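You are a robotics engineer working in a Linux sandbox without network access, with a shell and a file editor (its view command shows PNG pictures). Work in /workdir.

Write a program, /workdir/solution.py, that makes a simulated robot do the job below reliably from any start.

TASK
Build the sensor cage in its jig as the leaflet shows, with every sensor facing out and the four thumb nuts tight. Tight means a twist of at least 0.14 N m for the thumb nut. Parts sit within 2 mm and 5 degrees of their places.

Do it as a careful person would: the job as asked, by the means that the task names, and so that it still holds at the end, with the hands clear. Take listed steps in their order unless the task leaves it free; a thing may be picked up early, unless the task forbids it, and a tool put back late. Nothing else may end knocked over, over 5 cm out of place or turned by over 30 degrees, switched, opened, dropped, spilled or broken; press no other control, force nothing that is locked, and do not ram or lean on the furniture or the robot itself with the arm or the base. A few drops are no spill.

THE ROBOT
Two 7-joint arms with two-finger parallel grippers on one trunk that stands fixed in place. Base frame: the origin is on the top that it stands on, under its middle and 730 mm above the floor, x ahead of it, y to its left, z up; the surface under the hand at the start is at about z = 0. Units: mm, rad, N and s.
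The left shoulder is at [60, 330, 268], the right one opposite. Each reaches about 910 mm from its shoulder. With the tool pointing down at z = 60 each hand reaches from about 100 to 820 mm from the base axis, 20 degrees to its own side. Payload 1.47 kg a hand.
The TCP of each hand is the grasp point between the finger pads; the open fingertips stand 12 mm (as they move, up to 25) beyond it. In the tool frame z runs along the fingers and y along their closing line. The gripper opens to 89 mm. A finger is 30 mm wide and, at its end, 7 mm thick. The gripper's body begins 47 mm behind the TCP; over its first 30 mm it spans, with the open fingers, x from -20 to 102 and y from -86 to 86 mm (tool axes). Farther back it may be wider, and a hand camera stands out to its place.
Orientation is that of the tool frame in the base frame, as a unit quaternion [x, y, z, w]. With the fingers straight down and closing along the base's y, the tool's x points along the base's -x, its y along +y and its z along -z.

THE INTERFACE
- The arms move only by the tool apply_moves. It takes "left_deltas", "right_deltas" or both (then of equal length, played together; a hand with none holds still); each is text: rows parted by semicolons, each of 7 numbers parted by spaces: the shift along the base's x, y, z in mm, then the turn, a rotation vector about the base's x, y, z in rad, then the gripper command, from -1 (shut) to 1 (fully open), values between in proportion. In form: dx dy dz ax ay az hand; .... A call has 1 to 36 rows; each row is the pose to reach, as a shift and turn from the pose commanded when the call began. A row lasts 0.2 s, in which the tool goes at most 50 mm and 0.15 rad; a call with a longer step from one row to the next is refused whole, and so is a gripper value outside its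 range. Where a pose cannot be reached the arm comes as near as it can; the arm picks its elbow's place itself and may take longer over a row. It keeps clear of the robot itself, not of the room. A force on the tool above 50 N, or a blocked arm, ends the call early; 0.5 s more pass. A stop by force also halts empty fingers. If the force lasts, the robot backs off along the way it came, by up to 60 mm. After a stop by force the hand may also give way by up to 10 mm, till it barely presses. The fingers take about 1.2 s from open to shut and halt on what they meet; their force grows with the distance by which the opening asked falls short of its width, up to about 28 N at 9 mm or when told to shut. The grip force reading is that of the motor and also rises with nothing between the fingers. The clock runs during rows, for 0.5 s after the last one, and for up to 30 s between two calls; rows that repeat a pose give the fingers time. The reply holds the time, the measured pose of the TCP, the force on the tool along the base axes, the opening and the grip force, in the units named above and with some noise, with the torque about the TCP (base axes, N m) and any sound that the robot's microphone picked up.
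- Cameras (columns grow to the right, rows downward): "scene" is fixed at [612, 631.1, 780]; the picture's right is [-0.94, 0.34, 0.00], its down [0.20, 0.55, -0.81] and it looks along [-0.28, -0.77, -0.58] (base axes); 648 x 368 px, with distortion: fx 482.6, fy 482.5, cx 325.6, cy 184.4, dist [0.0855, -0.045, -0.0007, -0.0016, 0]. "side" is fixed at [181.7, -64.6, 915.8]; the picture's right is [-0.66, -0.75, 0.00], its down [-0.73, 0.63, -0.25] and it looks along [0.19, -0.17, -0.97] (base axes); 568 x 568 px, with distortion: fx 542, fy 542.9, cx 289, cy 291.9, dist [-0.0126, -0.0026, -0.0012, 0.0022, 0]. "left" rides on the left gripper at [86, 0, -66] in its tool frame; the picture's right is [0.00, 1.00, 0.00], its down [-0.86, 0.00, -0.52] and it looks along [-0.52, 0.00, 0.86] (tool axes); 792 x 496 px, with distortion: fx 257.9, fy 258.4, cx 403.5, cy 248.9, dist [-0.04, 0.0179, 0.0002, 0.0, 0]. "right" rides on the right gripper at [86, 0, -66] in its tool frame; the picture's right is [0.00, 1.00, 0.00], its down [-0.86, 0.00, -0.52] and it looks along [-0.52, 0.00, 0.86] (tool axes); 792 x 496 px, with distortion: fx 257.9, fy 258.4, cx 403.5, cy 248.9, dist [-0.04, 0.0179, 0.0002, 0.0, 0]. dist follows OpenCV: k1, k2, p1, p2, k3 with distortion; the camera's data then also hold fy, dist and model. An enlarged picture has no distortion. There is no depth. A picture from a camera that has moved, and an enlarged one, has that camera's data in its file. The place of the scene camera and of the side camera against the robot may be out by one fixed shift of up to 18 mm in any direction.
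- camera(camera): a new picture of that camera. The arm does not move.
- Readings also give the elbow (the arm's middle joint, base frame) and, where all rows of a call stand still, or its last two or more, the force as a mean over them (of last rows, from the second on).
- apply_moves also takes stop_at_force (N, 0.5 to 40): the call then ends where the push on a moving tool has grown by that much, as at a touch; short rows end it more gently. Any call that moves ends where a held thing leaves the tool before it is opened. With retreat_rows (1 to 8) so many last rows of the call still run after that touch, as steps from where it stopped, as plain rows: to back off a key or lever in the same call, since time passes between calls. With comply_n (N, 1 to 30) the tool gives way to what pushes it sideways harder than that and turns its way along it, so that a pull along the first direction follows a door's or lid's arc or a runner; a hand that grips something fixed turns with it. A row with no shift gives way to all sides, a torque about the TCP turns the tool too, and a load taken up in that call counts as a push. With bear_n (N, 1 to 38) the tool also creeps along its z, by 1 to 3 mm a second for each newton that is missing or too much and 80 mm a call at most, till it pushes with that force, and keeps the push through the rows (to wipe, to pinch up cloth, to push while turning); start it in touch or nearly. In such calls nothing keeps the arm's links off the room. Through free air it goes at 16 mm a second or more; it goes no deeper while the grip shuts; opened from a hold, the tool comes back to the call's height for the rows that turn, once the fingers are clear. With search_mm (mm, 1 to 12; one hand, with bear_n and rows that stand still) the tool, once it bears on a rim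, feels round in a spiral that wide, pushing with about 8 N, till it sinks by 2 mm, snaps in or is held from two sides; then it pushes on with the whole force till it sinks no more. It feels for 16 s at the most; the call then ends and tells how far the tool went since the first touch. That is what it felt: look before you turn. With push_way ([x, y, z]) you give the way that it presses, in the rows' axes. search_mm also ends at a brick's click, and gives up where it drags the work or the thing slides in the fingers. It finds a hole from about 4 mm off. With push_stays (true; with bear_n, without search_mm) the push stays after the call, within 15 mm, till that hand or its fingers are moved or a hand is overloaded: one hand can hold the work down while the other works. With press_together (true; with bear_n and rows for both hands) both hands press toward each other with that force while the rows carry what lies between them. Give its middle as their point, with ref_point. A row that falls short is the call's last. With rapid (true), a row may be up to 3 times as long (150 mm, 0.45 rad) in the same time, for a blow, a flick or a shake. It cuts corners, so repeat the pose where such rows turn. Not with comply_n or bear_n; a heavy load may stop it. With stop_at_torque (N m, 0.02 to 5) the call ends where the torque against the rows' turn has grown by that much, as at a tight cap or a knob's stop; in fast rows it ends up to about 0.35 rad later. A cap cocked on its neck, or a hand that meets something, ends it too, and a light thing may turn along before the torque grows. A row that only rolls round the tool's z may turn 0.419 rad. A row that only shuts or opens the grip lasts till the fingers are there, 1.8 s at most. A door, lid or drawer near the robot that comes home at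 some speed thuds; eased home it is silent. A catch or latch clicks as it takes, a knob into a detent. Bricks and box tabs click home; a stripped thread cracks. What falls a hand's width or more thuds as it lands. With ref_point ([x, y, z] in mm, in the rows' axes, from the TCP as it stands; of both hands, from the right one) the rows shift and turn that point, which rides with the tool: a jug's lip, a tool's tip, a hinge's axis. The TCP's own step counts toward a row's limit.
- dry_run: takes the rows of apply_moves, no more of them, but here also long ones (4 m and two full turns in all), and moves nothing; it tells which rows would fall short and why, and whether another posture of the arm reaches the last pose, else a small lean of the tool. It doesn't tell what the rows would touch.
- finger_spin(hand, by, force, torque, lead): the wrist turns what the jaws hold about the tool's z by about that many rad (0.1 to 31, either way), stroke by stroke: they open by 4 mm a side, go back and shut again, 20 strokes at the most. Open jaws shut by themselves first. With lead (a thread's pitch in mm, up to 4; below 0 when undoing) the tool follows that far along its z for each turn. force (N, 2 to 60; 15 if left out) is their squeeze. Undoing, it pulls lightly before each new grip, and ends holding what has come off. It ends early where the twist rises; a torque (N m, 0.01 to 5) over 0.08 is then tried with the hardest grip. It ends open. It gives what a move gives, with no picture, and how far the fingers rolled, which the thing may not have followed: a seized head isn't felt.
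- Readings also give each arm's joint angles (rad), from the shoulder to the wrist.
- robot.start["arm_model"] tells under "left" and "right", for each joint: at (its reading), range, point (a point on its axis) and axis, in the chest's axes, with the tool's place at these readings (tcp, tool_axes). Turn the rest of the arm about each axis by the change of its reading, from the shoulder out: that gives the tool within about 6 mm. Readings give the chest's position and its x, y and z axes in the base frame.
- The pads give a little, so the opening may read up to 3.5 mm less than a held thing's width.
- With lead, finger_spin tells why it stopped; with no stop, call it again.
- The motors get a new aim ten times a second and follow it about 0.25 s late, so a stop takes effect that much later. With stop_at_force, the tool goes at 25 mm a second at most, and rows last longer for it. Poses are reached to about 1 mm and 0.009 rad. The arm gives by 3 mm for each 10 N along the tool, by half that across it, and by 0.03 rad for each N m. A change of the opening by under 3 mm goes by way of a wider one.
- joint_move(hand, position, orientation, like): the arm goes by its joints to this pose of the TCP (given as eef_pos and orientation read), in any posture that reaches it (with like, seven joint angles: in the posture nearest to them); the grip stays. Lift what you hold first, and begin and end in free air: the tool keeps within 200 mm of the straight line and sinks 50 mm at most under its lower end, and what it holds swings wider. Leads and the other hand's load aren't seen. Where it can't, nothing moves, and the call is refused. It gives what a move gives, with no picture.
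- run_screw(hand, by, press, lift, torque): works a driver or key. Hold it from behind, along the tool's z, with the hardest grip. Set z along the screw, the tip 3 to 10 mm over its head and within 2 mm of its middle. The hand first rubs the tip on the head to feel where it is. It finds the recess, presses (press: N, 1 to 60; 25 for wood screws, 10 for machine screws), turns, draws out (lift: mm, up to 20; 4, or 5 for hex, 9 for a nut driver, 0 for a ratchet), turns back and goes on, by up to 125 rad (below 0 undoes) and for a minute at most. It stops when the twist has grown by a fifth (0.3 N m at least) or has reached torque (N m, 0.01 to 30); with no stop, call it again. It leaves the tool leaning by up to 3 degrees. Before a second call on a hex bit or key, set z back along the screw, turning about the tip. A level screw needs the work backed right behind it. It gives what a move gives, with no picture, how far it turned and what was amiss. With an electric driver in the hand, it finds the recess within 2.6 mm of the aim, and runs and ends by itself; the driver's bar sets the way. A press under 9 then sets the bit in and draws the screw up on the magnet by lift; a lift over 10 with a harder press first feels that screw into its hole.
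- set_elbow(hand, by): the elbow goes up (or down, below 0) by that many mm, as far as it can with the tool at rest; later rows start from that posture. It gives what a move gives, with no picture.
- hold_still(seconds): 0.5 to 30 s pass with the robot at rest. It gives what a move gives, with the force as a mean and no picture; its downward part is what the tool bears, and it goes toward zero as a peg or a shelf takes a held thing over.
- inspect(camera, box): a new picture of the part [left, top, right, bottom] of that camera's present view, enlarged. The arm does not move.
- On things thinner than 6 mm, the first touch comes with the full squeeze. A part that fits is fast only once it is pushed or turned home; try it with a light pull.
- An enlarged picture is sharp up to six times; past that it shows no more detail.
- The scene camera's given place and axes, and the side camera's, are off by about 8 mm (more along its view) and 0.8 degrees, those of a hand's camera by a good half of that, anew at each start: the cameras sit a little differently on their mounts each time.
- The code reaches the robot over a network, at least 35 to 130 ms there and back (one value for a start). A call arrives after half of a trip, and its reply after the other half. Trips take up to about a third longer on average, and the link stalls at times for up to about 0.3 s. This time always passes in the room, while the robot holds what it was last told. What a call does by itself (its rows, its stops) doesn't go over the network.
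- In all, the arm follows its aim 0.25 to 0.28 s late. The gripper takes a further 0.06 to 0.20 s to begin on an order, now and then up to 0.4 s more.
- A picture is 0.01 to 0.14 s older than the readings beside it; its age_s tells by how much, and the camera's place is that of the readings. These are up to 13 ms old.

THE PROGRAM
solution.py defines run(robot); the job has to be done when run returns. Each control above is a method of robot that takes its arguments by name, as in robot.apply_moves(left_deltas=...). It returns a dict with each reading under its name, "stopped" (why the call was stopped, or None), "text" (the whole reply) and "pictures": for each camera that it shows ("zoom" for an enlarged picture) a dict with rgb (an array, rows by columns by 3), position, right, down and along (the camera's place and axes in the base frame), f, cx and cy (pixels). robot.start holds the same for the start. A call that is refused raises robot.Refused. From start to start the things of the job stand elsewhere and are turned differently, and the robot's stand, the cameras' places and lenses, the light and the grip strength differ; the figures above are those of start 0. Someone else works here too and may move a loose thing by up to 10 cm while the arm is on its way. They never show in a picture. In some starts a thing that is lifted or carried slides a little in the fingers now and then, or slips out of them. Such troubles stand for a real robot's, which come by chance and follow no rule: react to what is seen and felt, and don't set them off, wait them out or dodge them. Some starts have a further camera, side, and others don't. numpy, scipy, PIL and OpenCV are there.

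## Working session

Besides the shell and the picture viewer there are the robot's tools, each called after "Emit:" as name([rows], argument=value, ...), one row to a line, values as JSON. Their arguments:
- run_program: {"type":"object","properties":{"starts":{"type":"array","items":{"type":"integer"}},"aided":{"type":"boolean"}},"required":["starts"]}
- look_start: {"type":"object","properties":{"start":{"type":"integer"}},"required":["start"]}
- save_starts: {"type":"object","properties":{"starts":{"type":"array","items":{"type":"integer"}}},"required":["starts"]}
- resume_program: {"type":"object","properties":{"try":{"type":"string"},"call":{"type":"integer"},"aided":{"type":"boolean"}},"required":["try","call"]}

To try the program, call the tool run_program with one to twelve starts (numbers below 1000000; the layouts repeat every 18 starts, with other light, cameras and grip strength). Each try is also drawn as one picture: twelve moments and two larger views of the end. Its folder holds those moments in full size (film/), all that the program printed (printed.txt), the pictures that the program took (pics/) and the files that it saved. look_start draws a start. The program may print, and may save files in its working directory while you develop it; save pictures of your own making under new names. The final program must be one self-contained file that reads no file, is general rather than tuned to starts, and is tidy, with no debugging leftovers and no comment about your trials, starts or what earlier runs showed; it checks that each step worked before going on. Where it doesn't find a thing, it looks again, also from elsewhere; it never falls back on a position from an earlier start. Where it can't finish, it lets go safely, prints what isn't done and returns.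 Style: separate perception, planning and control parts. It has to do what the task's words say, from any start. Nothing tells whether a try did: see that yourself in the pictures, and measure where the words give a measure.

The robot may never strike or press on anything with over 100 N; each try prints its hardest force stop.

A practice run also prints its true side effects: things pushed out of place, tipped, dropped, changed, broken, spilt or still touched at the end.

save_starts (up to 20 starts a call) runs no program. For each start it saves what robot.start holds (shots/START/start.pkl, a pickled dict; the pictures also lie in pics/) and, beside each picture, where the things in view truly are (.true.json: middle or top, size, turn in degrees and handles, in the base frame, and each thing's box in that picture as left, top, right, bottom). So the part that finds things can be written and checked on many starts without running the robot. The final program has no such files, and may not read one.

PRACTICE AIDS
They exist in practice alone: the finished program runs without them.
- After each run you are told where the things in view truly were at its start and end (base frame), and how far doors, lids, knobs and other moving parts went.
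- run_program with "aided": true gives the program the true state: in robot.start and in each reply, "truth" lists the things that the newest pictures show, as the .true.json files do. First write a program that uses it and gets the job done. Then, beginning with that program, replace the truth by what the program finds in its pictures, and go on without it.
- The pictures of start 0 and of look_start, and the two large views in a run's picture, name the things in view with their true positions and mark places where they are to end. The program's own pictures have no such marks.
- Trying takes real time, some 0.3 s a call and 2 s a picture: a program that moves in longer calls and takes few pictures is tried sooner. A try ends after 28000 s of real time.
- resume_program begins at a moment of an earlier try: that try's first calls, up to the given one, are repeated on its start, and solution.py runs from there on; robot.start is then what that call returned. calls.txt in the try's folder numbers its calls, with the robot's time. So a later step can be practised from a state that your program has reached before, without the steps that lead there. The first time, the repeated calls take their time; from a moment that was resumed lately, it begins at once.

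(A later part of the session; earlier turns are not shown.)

```bash
cd /workdir/dev; cat src/e_kinds.py src/f_kinematics.py
```

```text
# ======================================================================================
# The kinds of parts: how each is recognised, where it is held and where it belongs
# ======================================================================================

class Pinch(NamedTuple):
    """A place to hold a part, in its own frame."""
    point: np.ndarray
    closing: np.ndarray
    width: float
    opening: float
    depth: float            # how far past the point the fingertips go, the floor permitting
    floor: float = 2.0      # how near they may come to what the part rests on; at 0 they feel for it
    cost: float = 0.0


def corners(jig, height):
    return [jig @ upright(0, 0, 0, k * QUARTER) @ upright(BOLT_AT, BOLT_AT, height) for k in range(4)]


def is_upright(part):
    return part[2, 2] > math.cos(0.1)


def distinct(sightings, kind):
    """Of (score, pose) pairs that stand for the same part, only the best; the best first."""
    kept = []
    for score, part in sorted(sightings, key=first, reverse=True):
        if all(kind.apart(part, other) for _, other in kept):
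            kept.append((score, part))
    return kept


def squeezed(hold, pinch):
    """The pose in the tool's frame into which the shutting fingers push a part."""
    point, closing = apply(hold, pinch.point), hold[:3, :3] @ pinch.closing
    return pose(-point[1] * Y) @ turn_about(point, aligning(closing, np.sign(closing[1]) * Y)) @ hold


STRAY_SLACK = (5, 5, 5, 0.12, 0.12, 0.12)
STRAY_SPREAD = (2, 2, 3, 0.06, 0.06, 0.1)


class Kind:
    """Each kind has `guesses` for its parts as they are laid out, and `leads` for those that have strayed."""

    look_turn = 0.7                             # the camera swings this far to both sides of a part
    slack = (12, 12, 2, 0.02, 0.02, 0.28)       # how far a guess may be off, along and about the part's axes
    spread = (3, 3, 4, 0.02, 0.02, 0.1)         # the same, once it has been scanned for
    slide = 24                                  # how far it can be seen to have slid in the fingers
    way_in = 4.0                                # how far it goes past the mouth of its seat once it has found it
    stances = (Z,)                              # the directions that point up when a part is set aside

    def bounds(self, part, margin=0.0):
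        points = self.shape.points
        low, high = points.min(0) - margin, points.max(0) + margin
        return apply(part, list(itertools.product(*zip(low, high))))

    def middle(self, part):
        return apply(part, self.shape.middle)

    def foot(self, part):
        return apply(part, self.shape.points)[:, 2].min()

    def apart(self, part, other):
        return np.linalg.norm(self.middle(part) - self.middle(other)) > 11

    def turned(self, part, rotvec):
        return part @ turn_about(self.shape.middle, rotvec)

    def straightened(self, part):
        """A part that all but stands upright, turned about its middle till it does."""
        return turn_about(self.middle(part), aligning(part[:3, 2], Z)) @ part if is_upright(part) else part

    def stance(self, up, middle, yaw):
        return upright(*middle, yaw) @ pose(rotvec=aligning(up, Z)) @ pose(-self.shape.middle)

    def variants(self, guess):
        """(pose, slack) for what is hard to tell from the guess at a distance."""
        return [(guess, self.slack)]

    def merit(self, support, part, top):
        """How much to believe in a part that was seen from a distance."""
        return support

    def twins(self, part):
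        """Poses that come to the same."""
        return [part]

    def refine(self, views, guess, reaches, scenery):
        return fit(views, self.shape, guess, self.spread if is_upright(guess) else STRAY_SPREAD, reaches, scenery)

    def locate(self, views, guess, scenery):
        """(support, pose) of the part in close views of the guess."""
        scans = sorted((scan(views, self.shape, *variant, scenery) for variant in self.variants(guess)), key=first)
        starts = [guess, *(part for _, part in scans[-3:]), scan(views, self.shape, guess, STRAY_SLACK, scenery)[1]]
        return max((self.refine(views, start, (2.5, 1.5, 1, 0.6), scenery) for start in starts), key=first)

    def in_fingers(self, view, hold):
        """(support, pose in the tool's frame) of a held part, which may have slid down or turned between the pads."""
        def settle(start, spread):
            return fit([view], self.shape, start, spread, (2, 1, 0.6), frame=frame)

        part, frame = view.tool @ hold, view.tool @ pose(18 * Z)
        fits = [settle(raised(part, -fall), (0.5, 0.5, 2, 0.005, 0.01, 0.005)) for fall in range(0, self.slide + 1, 3)]
        for fall in range(0, self.slide, 8) if max(fits, key=first)[0] < 0.8 else ():
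            turned = scan([view], self.shape, raised(part, -fall), (8, 0, 5, 0, 0.25, 0), frame=frame)[1]
            support, turned = settle(turned, (2, 0.5, 3, 0.01, 0.05, 0.01))
            fits.append((support - 0.08, turned))
        support, part = max(fits, key=first)
        return support, inverse(view.tool) @ part

    def cover(self, part):
        """What may hide some of the part where it stands."""
        return []

    def oriented(self, views, part):
        return part

    def seatings(self, seat):
        return [seat @ upright(0, 0, 0, k * QUARTER) for k in range(4)]

    def sits(self, part, seat):
        turn = min(np.linalg.norm(rotvec_of(inverse(seating) @ part)) for seating in self.seatings(seat))
        return np.abs(self.middle(part) - self.middle(seat)).max() < 2.5 and turn < 0.09

    def rests(self, spot):
        """Poses in which the part can be set down there."""
        for up, yaw in itertools.product(self.stances, turns(2 * math.pi, 45)):
            rest = self.stance(up, spot, yaw)
            yield raised(rest, -self.foot(rest))

    def topple(self, rest):
        """How far tilted a part may be let go, and still fall into this rest."""
        return 0.0


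class Post(Kind):
    name, shape = 'corner post', POST
    entry = BOLT_TOP - SOCKET_FLOOR
    stand_in = [box(-7.4, 7.4, -7.4, 7.4, 0, POST_HEIGHT, DARK)]
    pinches = [Pinch(height * Z, closing, POST_WIDTH, 28, 15) for height in (45, 61) for closing in (X, Y)]
    stances = (Z, X, Y, -X, -Y)

    def guesses(self, top):
        return [upright(x, y, BOARD_TOP) for score, x, y, _ in search_posts(top, 6) if score > 0.25]

    def leads(self, top, homes):
        for _, x, y, _ in search_posts(top, 6):
            for (variant, _), tilt in itertools.product(self.variants(upright(x, y, 4)), (0.03, 0.25)):
                yield variant, (7, 7, 5, tilt, tilt, 0.3)
        for height in (10, 20):
            for _, x, y, yaw in search_lying_posts(top, height + 5, 5):
                yield self.stance(-X, (x, y, height), yaw), (7, 4, 7, 0.08, 0.25, 0.15)

    def variants(self, guess):
        return [(guess @ upright(0, 0, 0, yaw), self.slack) for yaw in turns(QUARTER, 30)]

    def twins(self, part):
        return [twin for twin in (part, self.turned(part, math.pi * X)) if twin[2, 2] > -0.5]

    def seats(self, jig):
        return corners(jig, SOCKET_FLOOR)


class Panel(Kind):
    """Once its sensor has been found, a panel's y axis points to that side."""

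    name, shape = 'sensor panel', PANEL
    look_turn = 1.1
    slack = (12, 12, 2, 0.05, 0.01, 0.04)
    spread = (2, 2, 1, 0.04, 0.01, 0.04)
    slide = 0                                   # the hand camera sees a held panel edge on
    entry = SOCKET_FLOOR + POST_HEIGHT - SOCKET_TOP
    stand_in = [box(-39.3, 39.3, -1, 1, 0, PANEL_HEIGHT, HIDES)]
    pinches = ([Pinch(np.array((x, 0, z)), Y, PANEL_THICKNESS, 16, 8.5)
                for x, z in ((0, 61.5), (0, 8.5), (-30.8, 35), (30.8, 35))]
               + [Pinch(56 * Z, X, PANEL_WIDTH, 87, 5, 0, 6), Pinch(35 * Z, Z, PANEL_HEIGHT, 80, 5, 0, 6)])
    stances = (Y, -Y)

    def guesses(self, top):
        _, x, y, yaw = search_rack(top, 1)[0]
        return [upright(x, y, RACK_FLOOR, yaw) @ upright(0, slot) for slot in RACK_SLOTS]

    def leads(self, top, homes):
        slots = [part for _, part in distinct([(0, slot) for slot in homes + self.guesses(top)], self)]
        for slot, along, tilt in itertools.product(slots, (-36, 0, 36), (-0.42, -0.21, 0, 0.21, 0.42)):
            yield slot @ pose((along, 0, 2), (tilt, 0, 0)), (18, 12, 4, 0.11, 0.02, 0.06)
        for height in (5, 18):
            for _, x, y, yaw in search_flat_panels(top, height, 3):
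                yield self.stance(Y, (x, y, height), yaw), (3, 7, 3, 0.25, 0.05, 0.25)

    def twins(self, part):
        return [twin for twin in (part, self.turned(part, math.pi * Y)) if twin[2, 2] > -0.5]

    def cover(self, part):
        return placed([box(-46, 46, -6, 6, -5, RAIL_HEIGHT, HIDES)], part) if part[2, 2] > 0.7 else []

    def oriented(self, views, part):
        return part if sensor_evidence(views, part) > 0 else self.turned(part, math.pi * Z)

    def seats(self, jig):
        return [jig @ upright(0, 0, 0, k * QUARTER) @ upright(0, BOLT_AT, SOCKET_TOP) for k in range(4)]

    def seatings(self, seat):
        return [seat]

    def topple(self, rest):
        return 0.9


class Lid(Kind):
    name, shape = 'slip ring panel', LID
    slack = (8, 8, 2, 0.01, 0.01, 0.05)
    spread = (3, 3, 2, 0.02, 0.02, 0.05)
    entry = BOLT_TOP - SOCKET_FLOOR - POST_HEIGHT
    stand_in = [box(-53, 53, -53, 53, 0, LID_THICKNESS, HIDES), cone(0, 0, 2, LID_HEIGHT, 11, 11, HIDES, 8)]
    pinches = [Pinch(19 * Z, upright(0, 0, 0, yaw)[:3, 0], HUB_WIDTH, 38, 11) for yaw in turns(math.pi, 22.5)]

    def guesses(self, top):
        return [upright(x, y, 0, yaw) for score, x, y, yaw in search_lid(top, 2) if score > 0.15]

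    def leads(self, top, homes):
        return [(upright(x, y, 6, yaw), (5, 5, 8, 0.2, 0.2, 0.04)) for _, x, y, yaw in search_lid(top, 3)]

    def seats(self, jig):
        return [raised(jig, SOCKET_FLOOR + POST_HEIGHT)]


class Nut(Kind):
    name, shape = 'thumb nut', NUT
    slack = (7, 7, 8, 0.14, 0.14, 0)
    spread = (3, 3, 4, 0.06, 0.06, 0)
    slide, way_in = 10, -2.0
    entry = BOLT_TOP - SOCKET_FLOOR - POST_HEIGHT - LID_THICKNESS
    stand_in = [cone(0, 0, 0, NUT_HEIGHT, 9.6, 9.6, HIDES, 8)]
    pinches = [Pinch(7.5 * Z, X, NUT_WIDTH, 29, 5)]
    stances = (Z, Y, -Y)

    def guesses(self, top):
        return [upright(x, y, BOARD_TOP / 2) for score, x, y, _ in search_nuts(top, 6) if score > 0.25]

    def leads(self, top, homes):
        spots = np.maximum(yellow_spots(top, 8), yellow_spots(top, 20))
        peaks = search_nuts(top, 6) + top.peaks(lambda yaw: spots, [0], 8, 15)
        for _, guess in distinct([(-rank, upright(x, y, 6)) for rank, (_, x, y, _) in enumerate(peaks)], self):
            yield from self.variants(guess)

    def variants(self, guess):
        """Upright, upside down, and on its side."""
        level = self.stance(Z, self.middle(guess), 0)
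        return ([(level, self.slack), (self.turned(level, math.pi * X), self.slack)]
                + [(self.stance(Y, self.middle(guess), yaw), (7, 8, 7, 0.1, 0.27, 0)) for yaw in turns(2 * math.pi, 30)])

    def merit(self, support, part, top):
        middle = self.middle(part)
        return (support + top.value_at(yellow_spots(top, middle[2]), middle)) / 2

    def twins(self, part):
        level = math.atan2(-part[2, 0], part[2, 1]) if tilt_of(part) > 0.1 else 0.0
        return [part @ upright(0, 0, 0, level + yaw) for yaw in turns(math.pi, 22.5)]

    def seats(self, jig):
        return corners(jig, SOCKET_FLOOR + POST_HEIGHT + LID_THICKNESS)

    def seatings(self, seat):
        return [seat @ upright(0, 0, 0, yaw) for yaw in turns(2 * math.pi, 22.5)]

    def sits(self, part, seat, height=2.0):
        return gap(part, seat) < 2.5 and abs(part[2, 3] - seat[2, 3]) < height and part[2, 2] > math.cos(0.2)

    def topple(self, rest):
        return 0.45 if is_upright(rest) else 0.2


def sensor_evidence(views, panel):
    """Above zero if the sensor is on the panel's +y face: its board is speckled, the back of the panel plain."""
    x, z = np.meshgrid(np.arange(-11, 11, 0.3), np.arange(-6, 6, 0.6) + PANEL_HEIGHT / 2)
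    total = 0.0
    for view in views:
        face = np.sign(apply(inverse(panel), view.camera[:3, 3])[1])
        points = apply(panel, np.dstack([x, np.full(x.shape, 2.0 * face), z]))
        patch = brightness(sample(view.rgb, view.project(points)).astype(np.float32))
        total += face * (np.abs(patch - cv2.blur(patch, (15, 1))).mean() - 0.05)
    return total


# ======================================================================================
# Planning: postures of the arm
# ======================================================================================

def tool_at(position, side):
    """Fingers down, with the camera towards the bearing `side`."""
    return upright(*position, side) @ pose(rotvec=(math.pi, 0, 0))


def about(axis, angles):
    return Rotation.from_euler(axis, angles[:, None]).as_matrix()


class Kinematics:
    """An arm whose joints, when it stands straight up, turn about z and y by turns."""

    def __init__(self, start, name):
        model = start['arm_model'][name]
        self.rest, self.limits = np.array(model['at']), np.array(model['range'])
        chest = pose(start['chest position'])
        chest[:3, :3] = np.transpose(start['chest axes'])
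        self.axes, self.points = unit(np.array(model['axis']) @ chest[:3, :3].T), apply(chest, model['point'])
        self.tool = pose(model['tcp'])
        self.tool[:3, :3] = np.transpose(model['tool_axes'])
        self.tool = chest @ self.tool
        tool, (self.shoulder, _, _, elbow, _, wrist, _) = self.forward(np.zeros(7))
        self.upper_arm, self.forearm, self.hand = elbow - self.shoulder, wrist - elbow, pose(-wrist) @ tool

    def forward(self, angles):
        """The tool's pose, and a point on each joint's axis."""
        T, points = np.eye(4), []
        for axis, point, turn in zip(self.axes, self.points, angles - self.rest):
            points.append(apply(T, point))
            T = T @ turn_about(point, axis * turn)
        return T @ self.tool, np.array(points)

    def postures(self, target):
        """Joint angles, elbows and wrists for a pose of the tool, in small steps of the last joint."""
        q7 = np.tile(np.linspace(*self.limits[6], 360), 2)
        hand = target[:3, :3] @ self.hand[:3, :3].T @ about('z', -q7)
        wrists = target[:3, 3] - hand @ self.hand[:3, 3]
        reach = np.einsum('nji,nj->ni', hand, wrists - self.shoulder)
        upper, fore = (complex(link[2], link[0]) for link in (self.upper_arm, self.forearm))
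        in_hand = reach[:, 2] + 1j * reach[:, 0]
        with np.errstate(invalid='ignore'):
            bend = np.arccos(((reach ** 2).sum(1) - abs(upper) ** 2 - abs(fore) ** 2) / (2 * abs(upper * fore)))
            q4 = np.angle(upper / fore) + bend
            in_forearm = upper * np.exp(-1j * q4) + fore
            q6 = wrap(np.repeat([1, -1], 360) * np.arccos(in_forearm.real / np.abs(in_hand)) - np.angle(in_hand))
            q5 = np.arctan2(-reach[:, 1] / in_forearm.imag, (in_hand * np.exp(1j * q6)).imag / in_forearm.imag)
        good = np.isfinite(q5)
        if not good.any():
            return np.zeros((0, 7)), np.zeros((0, 3)), np.zeros((0, 3))
        q4, q5, q6, q7 = q4[good], q5[good], q6[good], q7[good]
        R = hand[good] @ about('y', -q6) @ about('z', -q5) @ about('y', -q4)
        sign = -np.sign(R[:, 2, 0])
        q1, q3 = np.arctan2(sign * R[:, 1, 2], sign * R[:, 0, 2]), np.arctan2(sign * R[:, 2, 1], -sign * R[:, 2, 0])
        q2 = sign * np.arccos(np.clip(R[:, 2, 2], -1, 1))
        return np.c_[q1, q2, q3, q4, q5, q6, q7], self.shoulder + R @ self.upper_arm, wrists[good]

    def room(self, angles):
        """How far each joint is from the nearer end of its range."""
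        return np.minimum(angles - self.limits[:, 0], self.limits[:, 1] - angles)

    def bearing(self, point):
        return math.atan2(point[1] - self.shoulder[1], point[0] - self.shoulder[0])

    def outward(self, point, radius):
        """The point, pushed away from the column to at least that radius."""
        reach = (point - self.shoulder) * (1, 1, 0)
        return point + reach * max(0.0, radius / np.linalg.norm(reach) - 1)
```

```bash
cd /workdir/dev; cat src/g_planner.py src/h_control.py
```

```text
# ======================================================================================
# Planning: ways of the hand
# ======================================================================================

PALM = Shape(palm_solids(), 12).points
NO_LOAD = np.zeros((0, 3))
WRIST_RADIUS = 80.0
ELBOW_ROOM = 180.0      # how far past the middle of the work the elbow may go, to the arm's own side
STROKE = 1.6            # how far the hand turns in one stroke on a nut
FIRST_TURN = 0.5        # how far it turns a nut to start it on its thread


@functools.lru_cache(None)
def finger_points(opening):
    return Shape(finger_solids(opening, LIGHT), 5).points


def drawn_back(tool, distance):
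    return tool @ pose((0, 0, -distance))


def wrist_side(angles):
    """The way the wrist is bent. It is +1 for carrying, as it can only change while the hand is empty."""
    return np.sign(angles[..., 5])


def crowding(clearance, berth):
    """The cost of coming nearer to something than `berth`; infinite at a touch."""
    return np.where(clearance < 0.5, math.inf, 3 * np.clip(1 - clearance / berth, 0, 1) ** 2)


class Space:
    """Keeps the arm off known things, and its bulk from the room beyond the work."""

    def __init__(self, kinematics):
        self.arm = kinematics
        self.own_body = [cone(*kinematics.shoulder[:2], 0, 330, 62, 62, sides=16), cone(0, 0, 0, 500, 45, 45, sides=12)]
        self.middle = kinematics.shoulder * (1, 1, 0) + (280, 100, 0)
        self.things, self.failed = [], []

    @property
    def hub(self):
        """A place where the wrist has room to turn all round."""
        return self.arm.outward(self.middle, 300)

    def vantage(self, point):
        """A place near the point over which the hand can turn all round."""
        bearing, radius = np.clip(self.arm.bearing(point), -1.2, 1.1), np.linalg.norm((point - self.arm.shoulder)[:2])
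        point = self.arm.shoulder * (1, 1, 0) + np.clip(radius, 250, 560) * upright(0, 0, 0, bearing)[:3, 0]
        excess = np.clip((point - self.middle) * (1, -1, 0), 0, None) * (1, -1, 0)
        return self.arm.outward(point - excess * max(0.0, 1 - 130 / (self.beyond(point) + 1e-6)), 250)

    @property
    def top(self):
        return max([BOLT_TOP] + [solid.edges[..., 2].max() for solid in self.things])

    def over(self, tool, load=NO_LOAD):
        """The pose raised straight up till hand and load clear all things."""
        hand = apply(tool, np.vstack([PALM, finger_points(30)]))[:, 2].min() - 45
        return raised(tool, max(0.0, self.top - apply(tool, load)[:, 2].min(initial=hand + 35) + 35))

    def beyond(self, points):
        """How far the points lie past the middle of the work, ahead and to the arm's own side."""
        return np.linalg.norm(np.clip((points - self.middle) * (1, -1, 0), 0, None), axis=-1)

    def near(self, points, margin):
        centre = points.mean(0)
        reach = np.linalg.norm(points - centre, axis=1).max() + margin
        return [solid for solid in self.things if np.linalg.norm(solid.centre - centre) < reach + solid.radius]

    def risk(self, tool, opening=30):
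        """The cost of having the hand at this pose."""
        palm, fingers = apply(tool, PALM), apply(tool, finger_points(opening))
        cost = (max(0, self.beyond(palm).max() - 230) / 50) ** 2 + crowding(palm[:, 2].min() - 8, 25)
        cost += crowding(min(solid.distance(palm).min() for solid in self.own_body), 40) + crowding(fingers[:, 2].min() + 4, 1)
        cost += crowding(min([solid.distance(palm).min() - 3 for solid in self.near(palm, 18)], default=99), 15)
        cost += crowding(min([solid.distance(fingers).min() for solid in self.near(fingers, 6)], default=99), 6)
        for other in self.failed:
            (x, y, z), distance = np.diag(inverse(other) @ tool)[:3], np.linalg.norm(other[:3, 3] - tool[:3, 3])
            cost += 2 * (3 + x) * y ** 6 * z ** 16 if distance < 20 else 0
        return cost

    def strains(self, tool):
        """The postures for this pose of the tool, and how awkward each is."""
        angles, elbows, wrists = self.arm.postures(tool)
        room = self.arm.room(angles)
        good = (room.min(1) > 0.02) & (angles[:, 4] > -2)
        angles, elbows, wrists, room = angles[good], elbows[good], wrists[good], room[good]
        inside = elbows[:, 1] - self.arm.shoulder[1]
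        cost = (((inside - np.clip(inside, min(10, self.middle[1] - self.arm.shoulder[1] - 100), 110)) / 45) ** 2
                + (np.clip(self.middle[1] - ELBOW_ROOM - elbows[:, 1], 0, None) / 8) ** 2
                + 0.7 * angles[:, 2] ** 2 + 0.7 * angles[:, 4] ** 2 + 40 * np.clip(-0.95 - angles[:, 1], 0, None) ** 2
                + 40 * np.sum(np.clip(0.25 - room, 0, None) ** 2, 1) + 3 * np.clip(0.5 - room[:, 6], 0, None)
                + (np.clip(self.beyond(wrists) + WRIST_RADIUS - 260, 0, None) / 30) ** 2
                + crowding(wrists[:, 2] - WRIST_RADIUS - 10, 40))
        palm = apply(tool, PALM) - self.arm.shoulder
        palm = palm[np.linalg.norm(palm, axis=1) < 160]
        if len(palm):   # the shoulder's housing stands out to one side, along the axis of the second joint
            along = np.outer(palm[:, 1], np.cos(angles[:, 0])) - np.outer(palm[:, 0], np.sin(angles[:, 0]))
            nearest = np.clip(along, 0, 70)
            cost += crowding(np.sqrt((palm ** 2).sum(1)[:, None] - nearest * (2 * along - nearest)).min(0) - 60, 20)
        if len(wrists) and wrists[:, 2].min() < self.top + WRIST_RADIUS + 20:
            for solid in self.things:
                cost += crowding(solid.distance(wrists) - WRIST_RADIUS, 20)
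        return angles[cost < 40], cost[cost < 40]

    def visit(self, poses, start, wrist=None):
        """(cost, first joint angles) for going through the poses in one posture, coming from `start`."""
        angles, cost = self.strains(poses[0])
        if wrist is not None:
            cost = np.where(wrist_side(angles) == wrist, cost, math.inf)
        for tool in poses[1:]:
            later, strain = self.strains(tool)
            if not len(later) or not len(angles):
                return math.inf, None
            jump = np.abs(angles[:, None, :6] - later[:, :6]).max(2)
            jump = np.maximum(jump, np.abs(angles[:, None, 6] - later[:, 6]) / 2.5)
            cost = np.hypot(cost, (strain + jump ** 2 + np.where(jump > 1.1, math.inf, 0)).min(1))
        cost = cost + 0.15 * np.abs(angles[:, 6] - start[6]) + 0.5 * np.abs(angles[:, 4] - start[4])
        return (cost.min(), angles[cost.argmin()]) if cost.min(initial=math.inf) < math.inf else (math.inf, None)

    def is_clear(self, postures, load):
        """Whether the way by the joints keeps as clear of everything as its ends do."""
        body, measures = np.vstack([PALM, finger_points(30)[::5], load]), []
        for start, end in zip(postures, postures[1:]):
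            for angles in np.linspace(start, end, 12):
                tool, joints = self.arm.forward(angles)
                points = apply(tool, body)
                measures.append((280 - max(self.beyond(points).max(), self.beyond(joints[5]) + WRIST_RADIUS),
                                 min(solid.distance(points).min() for solid in self.own_body) - 25,
                                 points[:, 2].min() - self.top - 20, joints[3, 1] - self.middle[1] + ELBOW_ROOM + 10))
        return bool((np.min(measures, 0) > np.minimum(np.minimum(measures[0], measures[-1]), 0) - 5).all())

    def routes(self, start, goal, load):
        """Lists of postures to go through on the way, the shortest first. Detours lead towards the hub."""
        over_hub = tool_at(self.hub + 280 * Z, self.arm.bearing(self.hub))
        hubs = [self.visit([over_hub], np.zeros(7), wrist_side(end))[1] for end in (start, goal)]
        for shares in ((0, 0), (0.4, 0), (0, 0.4), (0.4, 0.4), (1, 0), (0, 1), (1, 1)):
            route = [np.r_[(end + share * (hub - end))[:6], end[6]]
                     for end, hub, share in zip((start, goal), hubs, shares) if share]
            if shares == (1, 1) or (wrist_side(start) == wrist_side(goal) and self.is_clear([start, *route, goal], load)):
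                yield route

    def looks(self, tool, start, best_turn):
        """Two (pose, joint angles) with the camera swung to either side of where it is at this pose."""
        chosen = []
        for sign in (-1, 1):
            options = []
            for turn, back in itertools.product((0.1, 0.35, 0.7, 1.1, 1.5, 2.0), (0, 80)):
                look = self.over(drawn_back(tool, back) @ upright(0, 0, 0, sign * turn))
                cost, angles = self.visit([look], start, 1)
                options.append((cost + self.risk(look) + 2 * (turn - best_turn) ** 2 + back / 80, look, angles))
            chosen.append(min(options, key=first))
        return [(look, angles) for cost, look, angles in chosen if cost < math.inf]


# ======================================================================================
# Planning: where to take hold of a part, and where to take it
# ======================================================================================

class Pickup(NamedTuple):
    cost: float
    part: np.ndarray = None
    tool: np.ndarray = None
    pinch: Pinch = None
    angles: np.ndarray = None


class Delivery(NamedTuple):
    cost: float
    part: np.ndarray = None     # the pose in which the part is to end
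    seat: int = None            # the number of its seat, or None if it is only set aside
    let_go: np.ndarray = None   # its pose when the fingers open, from which it settles by its weight
    angles: np.ndarray = None


LEANS = (0.0, 0.3, -0.3, 0.55, -0.55, 0.8, -0.8, -1.05)     # above zero: towards the camera
BACK_OFF = 50.0
REGRASP_COST = 7.0


def grasps(kind, part):
    """Ways to take hold of the part from above, as they would be with nothing else around."""
    floor = kind.foot(part)
    highest = max(apply(part, pinch.point)[2] for pinch in kind.pinches)
    for pinch in kind.pinches:
        point, closing = apply(part, pinch.point), part[:3, :3] @ pinch.closing
        down = unit(closing * closing[2] - Z)
        if down[2] > -0.35 or point[2] < highest - 30:
            continue
        depth = min(pinch.depth, (point[2] - floor - pinch.floor - abs(closing[2]) * (pinch.opening / 2 + 4)) / -down[2])
        for across, lean in itertools.product((closing, -closing), LEANS if depth > 0 else ()):
            frame = np.vstack([np.c_[np.cross(across, down), across, down, point], (0, 0, 0, 1)])
            sin, cos = abs(math.sin(lean)), math.cos(lean)
            from_corner = min(PAD_WIDTH / 2, depth / (sin + cos)) if lean else PAD_WIDTH / 2
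            on_pad = np.array((np.sign(lean) * (PAD_WIDTH / 2 - from_corner), 0,
                               finger_reach(pinch.width) - (depth - from_corner * sin) / cos))
            cost = pinch.cost + 4 * abs(lean) + 6 * abs(closing[2]) + (highest - point[2]) / 6
            yield Pickup(cost, part, frame @ pose(rotvec=(0, -lean, 0)) @ pose(-on_pad), pinch)


def wound(tool, nut, angle):
    """The pose of the tool after it has turned a nut clockwise."""
    return turn_about(nut[:3, 3], -angle * Z) @ tool


def lean_of(tool):
    return math.acos(np.clip(-tool[2, 2], -1, 1))


def stops_from(rest):
    """How often a part that was set aside like this may be set aside again."""
    return 0 if is_upright(rest) else 1


class Planner:
    """Brings a part to a seat, or first sets it aside in a pose from which that is easier."""

    def __init__(self, space, kind, seats, spots):
        self.space, self.kind = space, kind
        self.seats = [Delivery(0, seating, number) for number, seat in seats.items() for seating in kind.seatings(seat)]
        self.rests = [Delivery(REGRASP_COST + cost, rest) for cost, spot in spots for rest in kind.rests(spot)]
        self.onward_costs = {}

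    def pickups(self, part, start):
        """(least cost, pickup) for the pickups that work, roughly the best first."""
        space, own = self.space, placed(self.kind.stand_in, part)
        for grasp in sorted((grasp for twin in self.kind.twins(part) for grasp in grasps(self.kind, twin)), key=first):
            body = apply(grasp.tool, np.vstack([PALM, finger_points(grasp.pinch.opening)]))
            cost = space.risk(grasp.tool, grasp.pinch.opening) + crowding(min(solid.distance(body).min() for solid in own), 1)
            if cost < math.inf:
                effort, angles = space.visit([space.over(drawn_back(grasp.tool, BACK_OFF)), grasp.tool], start, 1)
                if angles is not None:
                    yield grasp.cost, grasp._replace(cost=grasp.cost + cost + effort, angles=angles)

    def easiest(self, part, start):
        best = Pickup(math.inf)
        for least, pickup in self.pickups(part, start):
            if least > best.cost:
                break
            best = min(best, pickup, key=first)
        return best

    def twist(self, nut, start):
        """The best way to take hold of a nut on its bolt, from straight above and with room for a stroke."""
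        best = Pickup(math.inf)
        for grasp in (grasp for twin in self.kind.twins(nut) for grasp in grasps(self.kind, twin) if lean_of(grasp.tool) < 0.01):
            poses = [grasp.tool, wound(grasp.tool, nut, STROKE)]
            cost, angles = self.space.visit([self.space.over(drawn_back(grasp.tool, BACK_OFF)), *poses], start)
            cost += np.mean([self.space.risk(tool, grasp.pinch.opening) for tool in poses])
            best = min(best, grasp._replace(cost=cost, angles=angles), key=first)
        return best

    def letting_go(self, target, hold, pinch):
        """(cost, pose of the tool) for letting go of a part so that it ends at the target."""
        kind, goal = self.kind, target.part @ inverse(hold)
        if target.seat is None:
            tip = min(lean_of(goal), kind.topple(target.part))
            goal = turn_about(kind.middle(target.part), unit(np.cross(Z, goal[:3, 2])) * tip) @ goal
            goal = raised(goal, kind.foot(target.part) - kind.foot(goal @ hold))
            fall = max(0.0, 2 - apply(goal, finger_points(pinch.opening))[:, 2].min())
            return (tip + fall / 3 if fall < 15 else math.inf), raised(goal, fall)
        if pinch.width == PANEL_WIDTH:
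            slide = min(np.arange(5, kind.entry - 20, 4), key=lambda slide: self.space.risk(raised(goal, slide), pinch.opening) + slide / 40)
            return slide / 20, raised(goal, slide)
        return 0.0, goal

    def delivery(self, part, tool, pinch, start, limit=math.inf, stops=2):
        """The best place for a part held like this, if there is one that costs less than the limit."""
        space, best, hold = self.space, Delivery(limit), inverse(tool) @ part
        options = []
        for target in self.seats + [rest for rest in self.rests if stops_from(rest.part) < stops]:
            if target.cost < limit and lean_of(target.part @ inverse(hold)) < 1.6:
                cost, goal = self.letting_go(target, hold, pinch)
                options.append((target.cost + cost + gap(goal, tool) / 200 + 3 * lean_of(goal), target, goal))
        for cost, target, goal in sorted(options, key=first):
            if cost >= best.cost:
                break
            is_started = target.seat is not None and isinstance(self.kind, Nut)
            poses = [goal, wound(goal, target.part, FIRST_TURN)] if is_started else [goal]
            cost += np.mean([space.risk(tool_pose, pinch.opening) for tool_pose in poses])
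            if cost < best.cost:
                effort, angles = space.visit([space.over(goal, self.kind.bounds(hold)), *poses], start, 1)
                cost += effort
                cost += self.onward(target.part, angles) if cost < best.cost and target.seat is None else 0
                if cost < best.cost:
                    best = target._replace(cost=cost, let_go=goal @ hold, angles=angles)
        return best

    def onward(self, rest, start):
        """What it will cost to go on from a pose in which the part is set aside."""
        key = tuple(np.round(np.r_[self.kind.middle(rest), rest[:3, 2]], 1))
        if key not in self.onward_costs:
            self.onward_costs[key] = self.plan(rest, start, 40, stops_from(rest))[0]
        return self.onward_costs[key]

    def plan(self, part, start, limit=math.inf, stops=2):
        """(cost, pickup) of the best way to go on with this part; the pickup is None if there is none."""
        best = self.plan(part, start, limit, stops - 1) if stops else (limit, None)
        for least, pickup in self.pickups(part, start):
            if least + (REGRASP_COST if stops else 1) > best[0]:
                break
            if pickup.cost + (REGRASP_COST if stops else 1) > best[0]:
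                continue
            delivery = self.delivery(pickup.part, pickup.tool, pickup.pinch, pickup.angles, best[0] - pickup.cost, stops)
            if delivery.part is not None:
                best = pickup.cost + delivery.cost, pickup
        return best


# ======================================================================================
# Control
# ======================================================================================

NUT_TORQUE = 0.22       # N m, well above the 0.14 asked for
HEAVIEST_PART = 1.6     # N; a greater load means that something else hangs on the part


class Dropped(Trouble):
    """The part has left the fingers."""


def between(start, end, share):
    T = pose(rotvec=rotvec_of(end @ inverse(start)) * share) @ start
    T[:3, 3] = start[:3, 3] + (end[:3, 3] - start[:3, 3]) * share
    return T


class Hand:
    """One arm with its gripper. `aim` is the pose commanded, `pose` the one measured."""

    MOST_ROWS = 36
    WIDEST = 89.0

    def __init__(self, robot, name):
        self.robot, self.name, self.arm = robot, name, Kinematics(robot.start, name)
        self.command, self.held_width = 1.0, None
        self.elbow_limit = -math.inf        # the least y of the elbow
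        self.note(robot.start)

    def note(self, reply, aim=None):
        """Takes over the readings of a reply."""
        def reading(key):
            return np.array(reply[f'{self.name}_{key}'], float)

        self.pose = pose(reading('eef_pos'), Rotation.from_quat(reading('orientation')).as_rotvec())
        self.angles, self.elbow = reading('joint angles'), reading('elbow')
        self.opening, self.squeeze = float(reading('width')), float(reading('grasp_force'))
        self.burden = -reading('mean force' if f'{self.name}_mean force' in reply else 'contact_force')[2]
        self.stopped, self.fell_short = reply['stopped'] or '', 'out of reach' in reply['text']
        self.aim = self.pose if aim is None or self.stopped or self.fell_short else aim
        if self.held_width is not None and (self.opening < 0.45 * self.held_width or self.squeeze < 6
                                            or 'left the tool' in self.stopped):
            self.held_width = None
            raise Dropped('it slipped out of the fingers')

    def rows(self, poses):
        rows = [[*(T[:3, 3] - self.aim[:3, 3]), *rotvec_of(T @ inverse(self.aim)), self.command] for T in poses]
        return {f'{self.name}_deltas': '; '.join(' '.join(f'{value:.4f}' for value in row) for row in rows)}

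    def follow(self, poses, **options):
        """Goes through the poses, one a row. Tells whether it got to the last."""
        for start in range(0, len(poses), self.MOST_ROWS):
            part = poses[start:start + self.MOST_ROWS]
            self.note(self.robot.apply_moves(**self.rows(part), **options), part[-1])
            if self.stopped or self.fell_short:
                return False
        return True

    def move(self, target, step=30.0, **options):
        """Goes straight there, `step` mm a row, in stages if the elbow needs watching. Tells whether it arrived."""
        tries = 3
        while tries:
            self.tuck_elbow()
            distance = np.linalg.norm(target[:3, 3] - self.aim[:3, 3])
            share = 50 / distance if distance > 65 and self.elbow[1] < self.elbow_limit + 35 else 1
            count = math.ceil(share * max(distance / step, np.linalg.norm(rotvec_of(target @ inverse(self.aim))) / 0.13, 1))
            poses = [between(self.aim, target, share * (k + 1) / count) for k in range(count)]
            if not self.follow(poses + poses[-1:], **options):
                tries = 0 if self.stopped else tries - 1
            elif share == 1:
                return True
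        return False

    def tuck_elbow(self):
        """Swings the elbow in if it has drifted past its limit; the tool stays where it is."""
        if self.elbow[1] < self.elbow_limit:
            angles, elbows, _ = self.arm.postures(self.aim)
            angles = angles[(elbows[:, 1] > self.elbow_limit + 20) & (self.arm.room(angles).min(1) > 0.02)]
            change = np.abs(angles - self.angles).max(1)
            if change.min(initial=math.inf) < 0.4:
                with contextlib.suppress(self.robot.Refused):
                    self.swing(self.aim, angles[change.argmin()])

    def reach(self, target):
        """Goes straight there through what should be free air, gently enough to feel if it is not."""
        if not self.move(target, 20, stop_at_force=8) or np.linalg.norm(self.pose[:3, 3] - target[:3, 3]) > 4:
            raise Trouble('the hand did not get through')

    def swing(self, target, angles):
        """Goes by the joints."""
        reply = self.robot.joint_move(hand=self.name, position=[float(v) for v in target[:3, 3]],
                                      orientation=[float(v) for v in Rotation.from_matrix(target[:3, :3]).as_quat()],
                                      like=[float(v) for v in angles])
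        self.note(reply, target)
        if self.stopped:
            raise Trouble(f'the arm was {self.stopped}')

    def screw(self, way):
        """Turns the nut between the open fingers, which has `way` mm to go. Tells whether it has come tight."""
        start, opening, lead = self.aim, self.opening, THREAD_PITCH * STROKE / (2 * math.pi)
        for gone in np.arange(lead, way + 4, lead):
            self.note(self.robot.finger_spin(hand=self.name, by=STROKE, force=60, torque=NUT_TORQUE, lead=THREAD_PITCH))
            if 'torque asked for' in self.stopped:
                return True
            if self.stopped:
                self.open(opening)
            if not self.move(raised(start, -min(gone, way))):
                break
        return False

    def set_opening(self, opening):
        """The fingers go there with the next move."""
        self.command, self.held_width = 2 * opening / self.WIDEST - 1, None

    def open(self, opening):
        self.set_opening(opening)
        self.follow([self.aim] * 3)

    def grip(self, width):
        """Shuts on a thing of that width."""
        self.open(0)
        if abs(self.opening - width) > min(3.0, 0.6 * width) or self.squeeze < 8:
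            raise Trouble('the fingers did not shut on it')
        self.held_width = self.opening

    def lift(self):
        """Lifts what it has gripped: straight up, or back the way it came where the arm has no room for that."""
        start = self.aim
        free = self.move(raised(start, 20), 4, stop_at_force=15)
        if self.fell_short:
            free = self.move(drawn_back(self.aim, BACK_OFF), 10, stop_at_force=15)
        self.follow([self.aim] * 4)
        if not free or self.burden > HEAVIEST_PART:
            self.move(start, 4, stop_at_force=8)
            raise Trouble('it does not come away freely')
```

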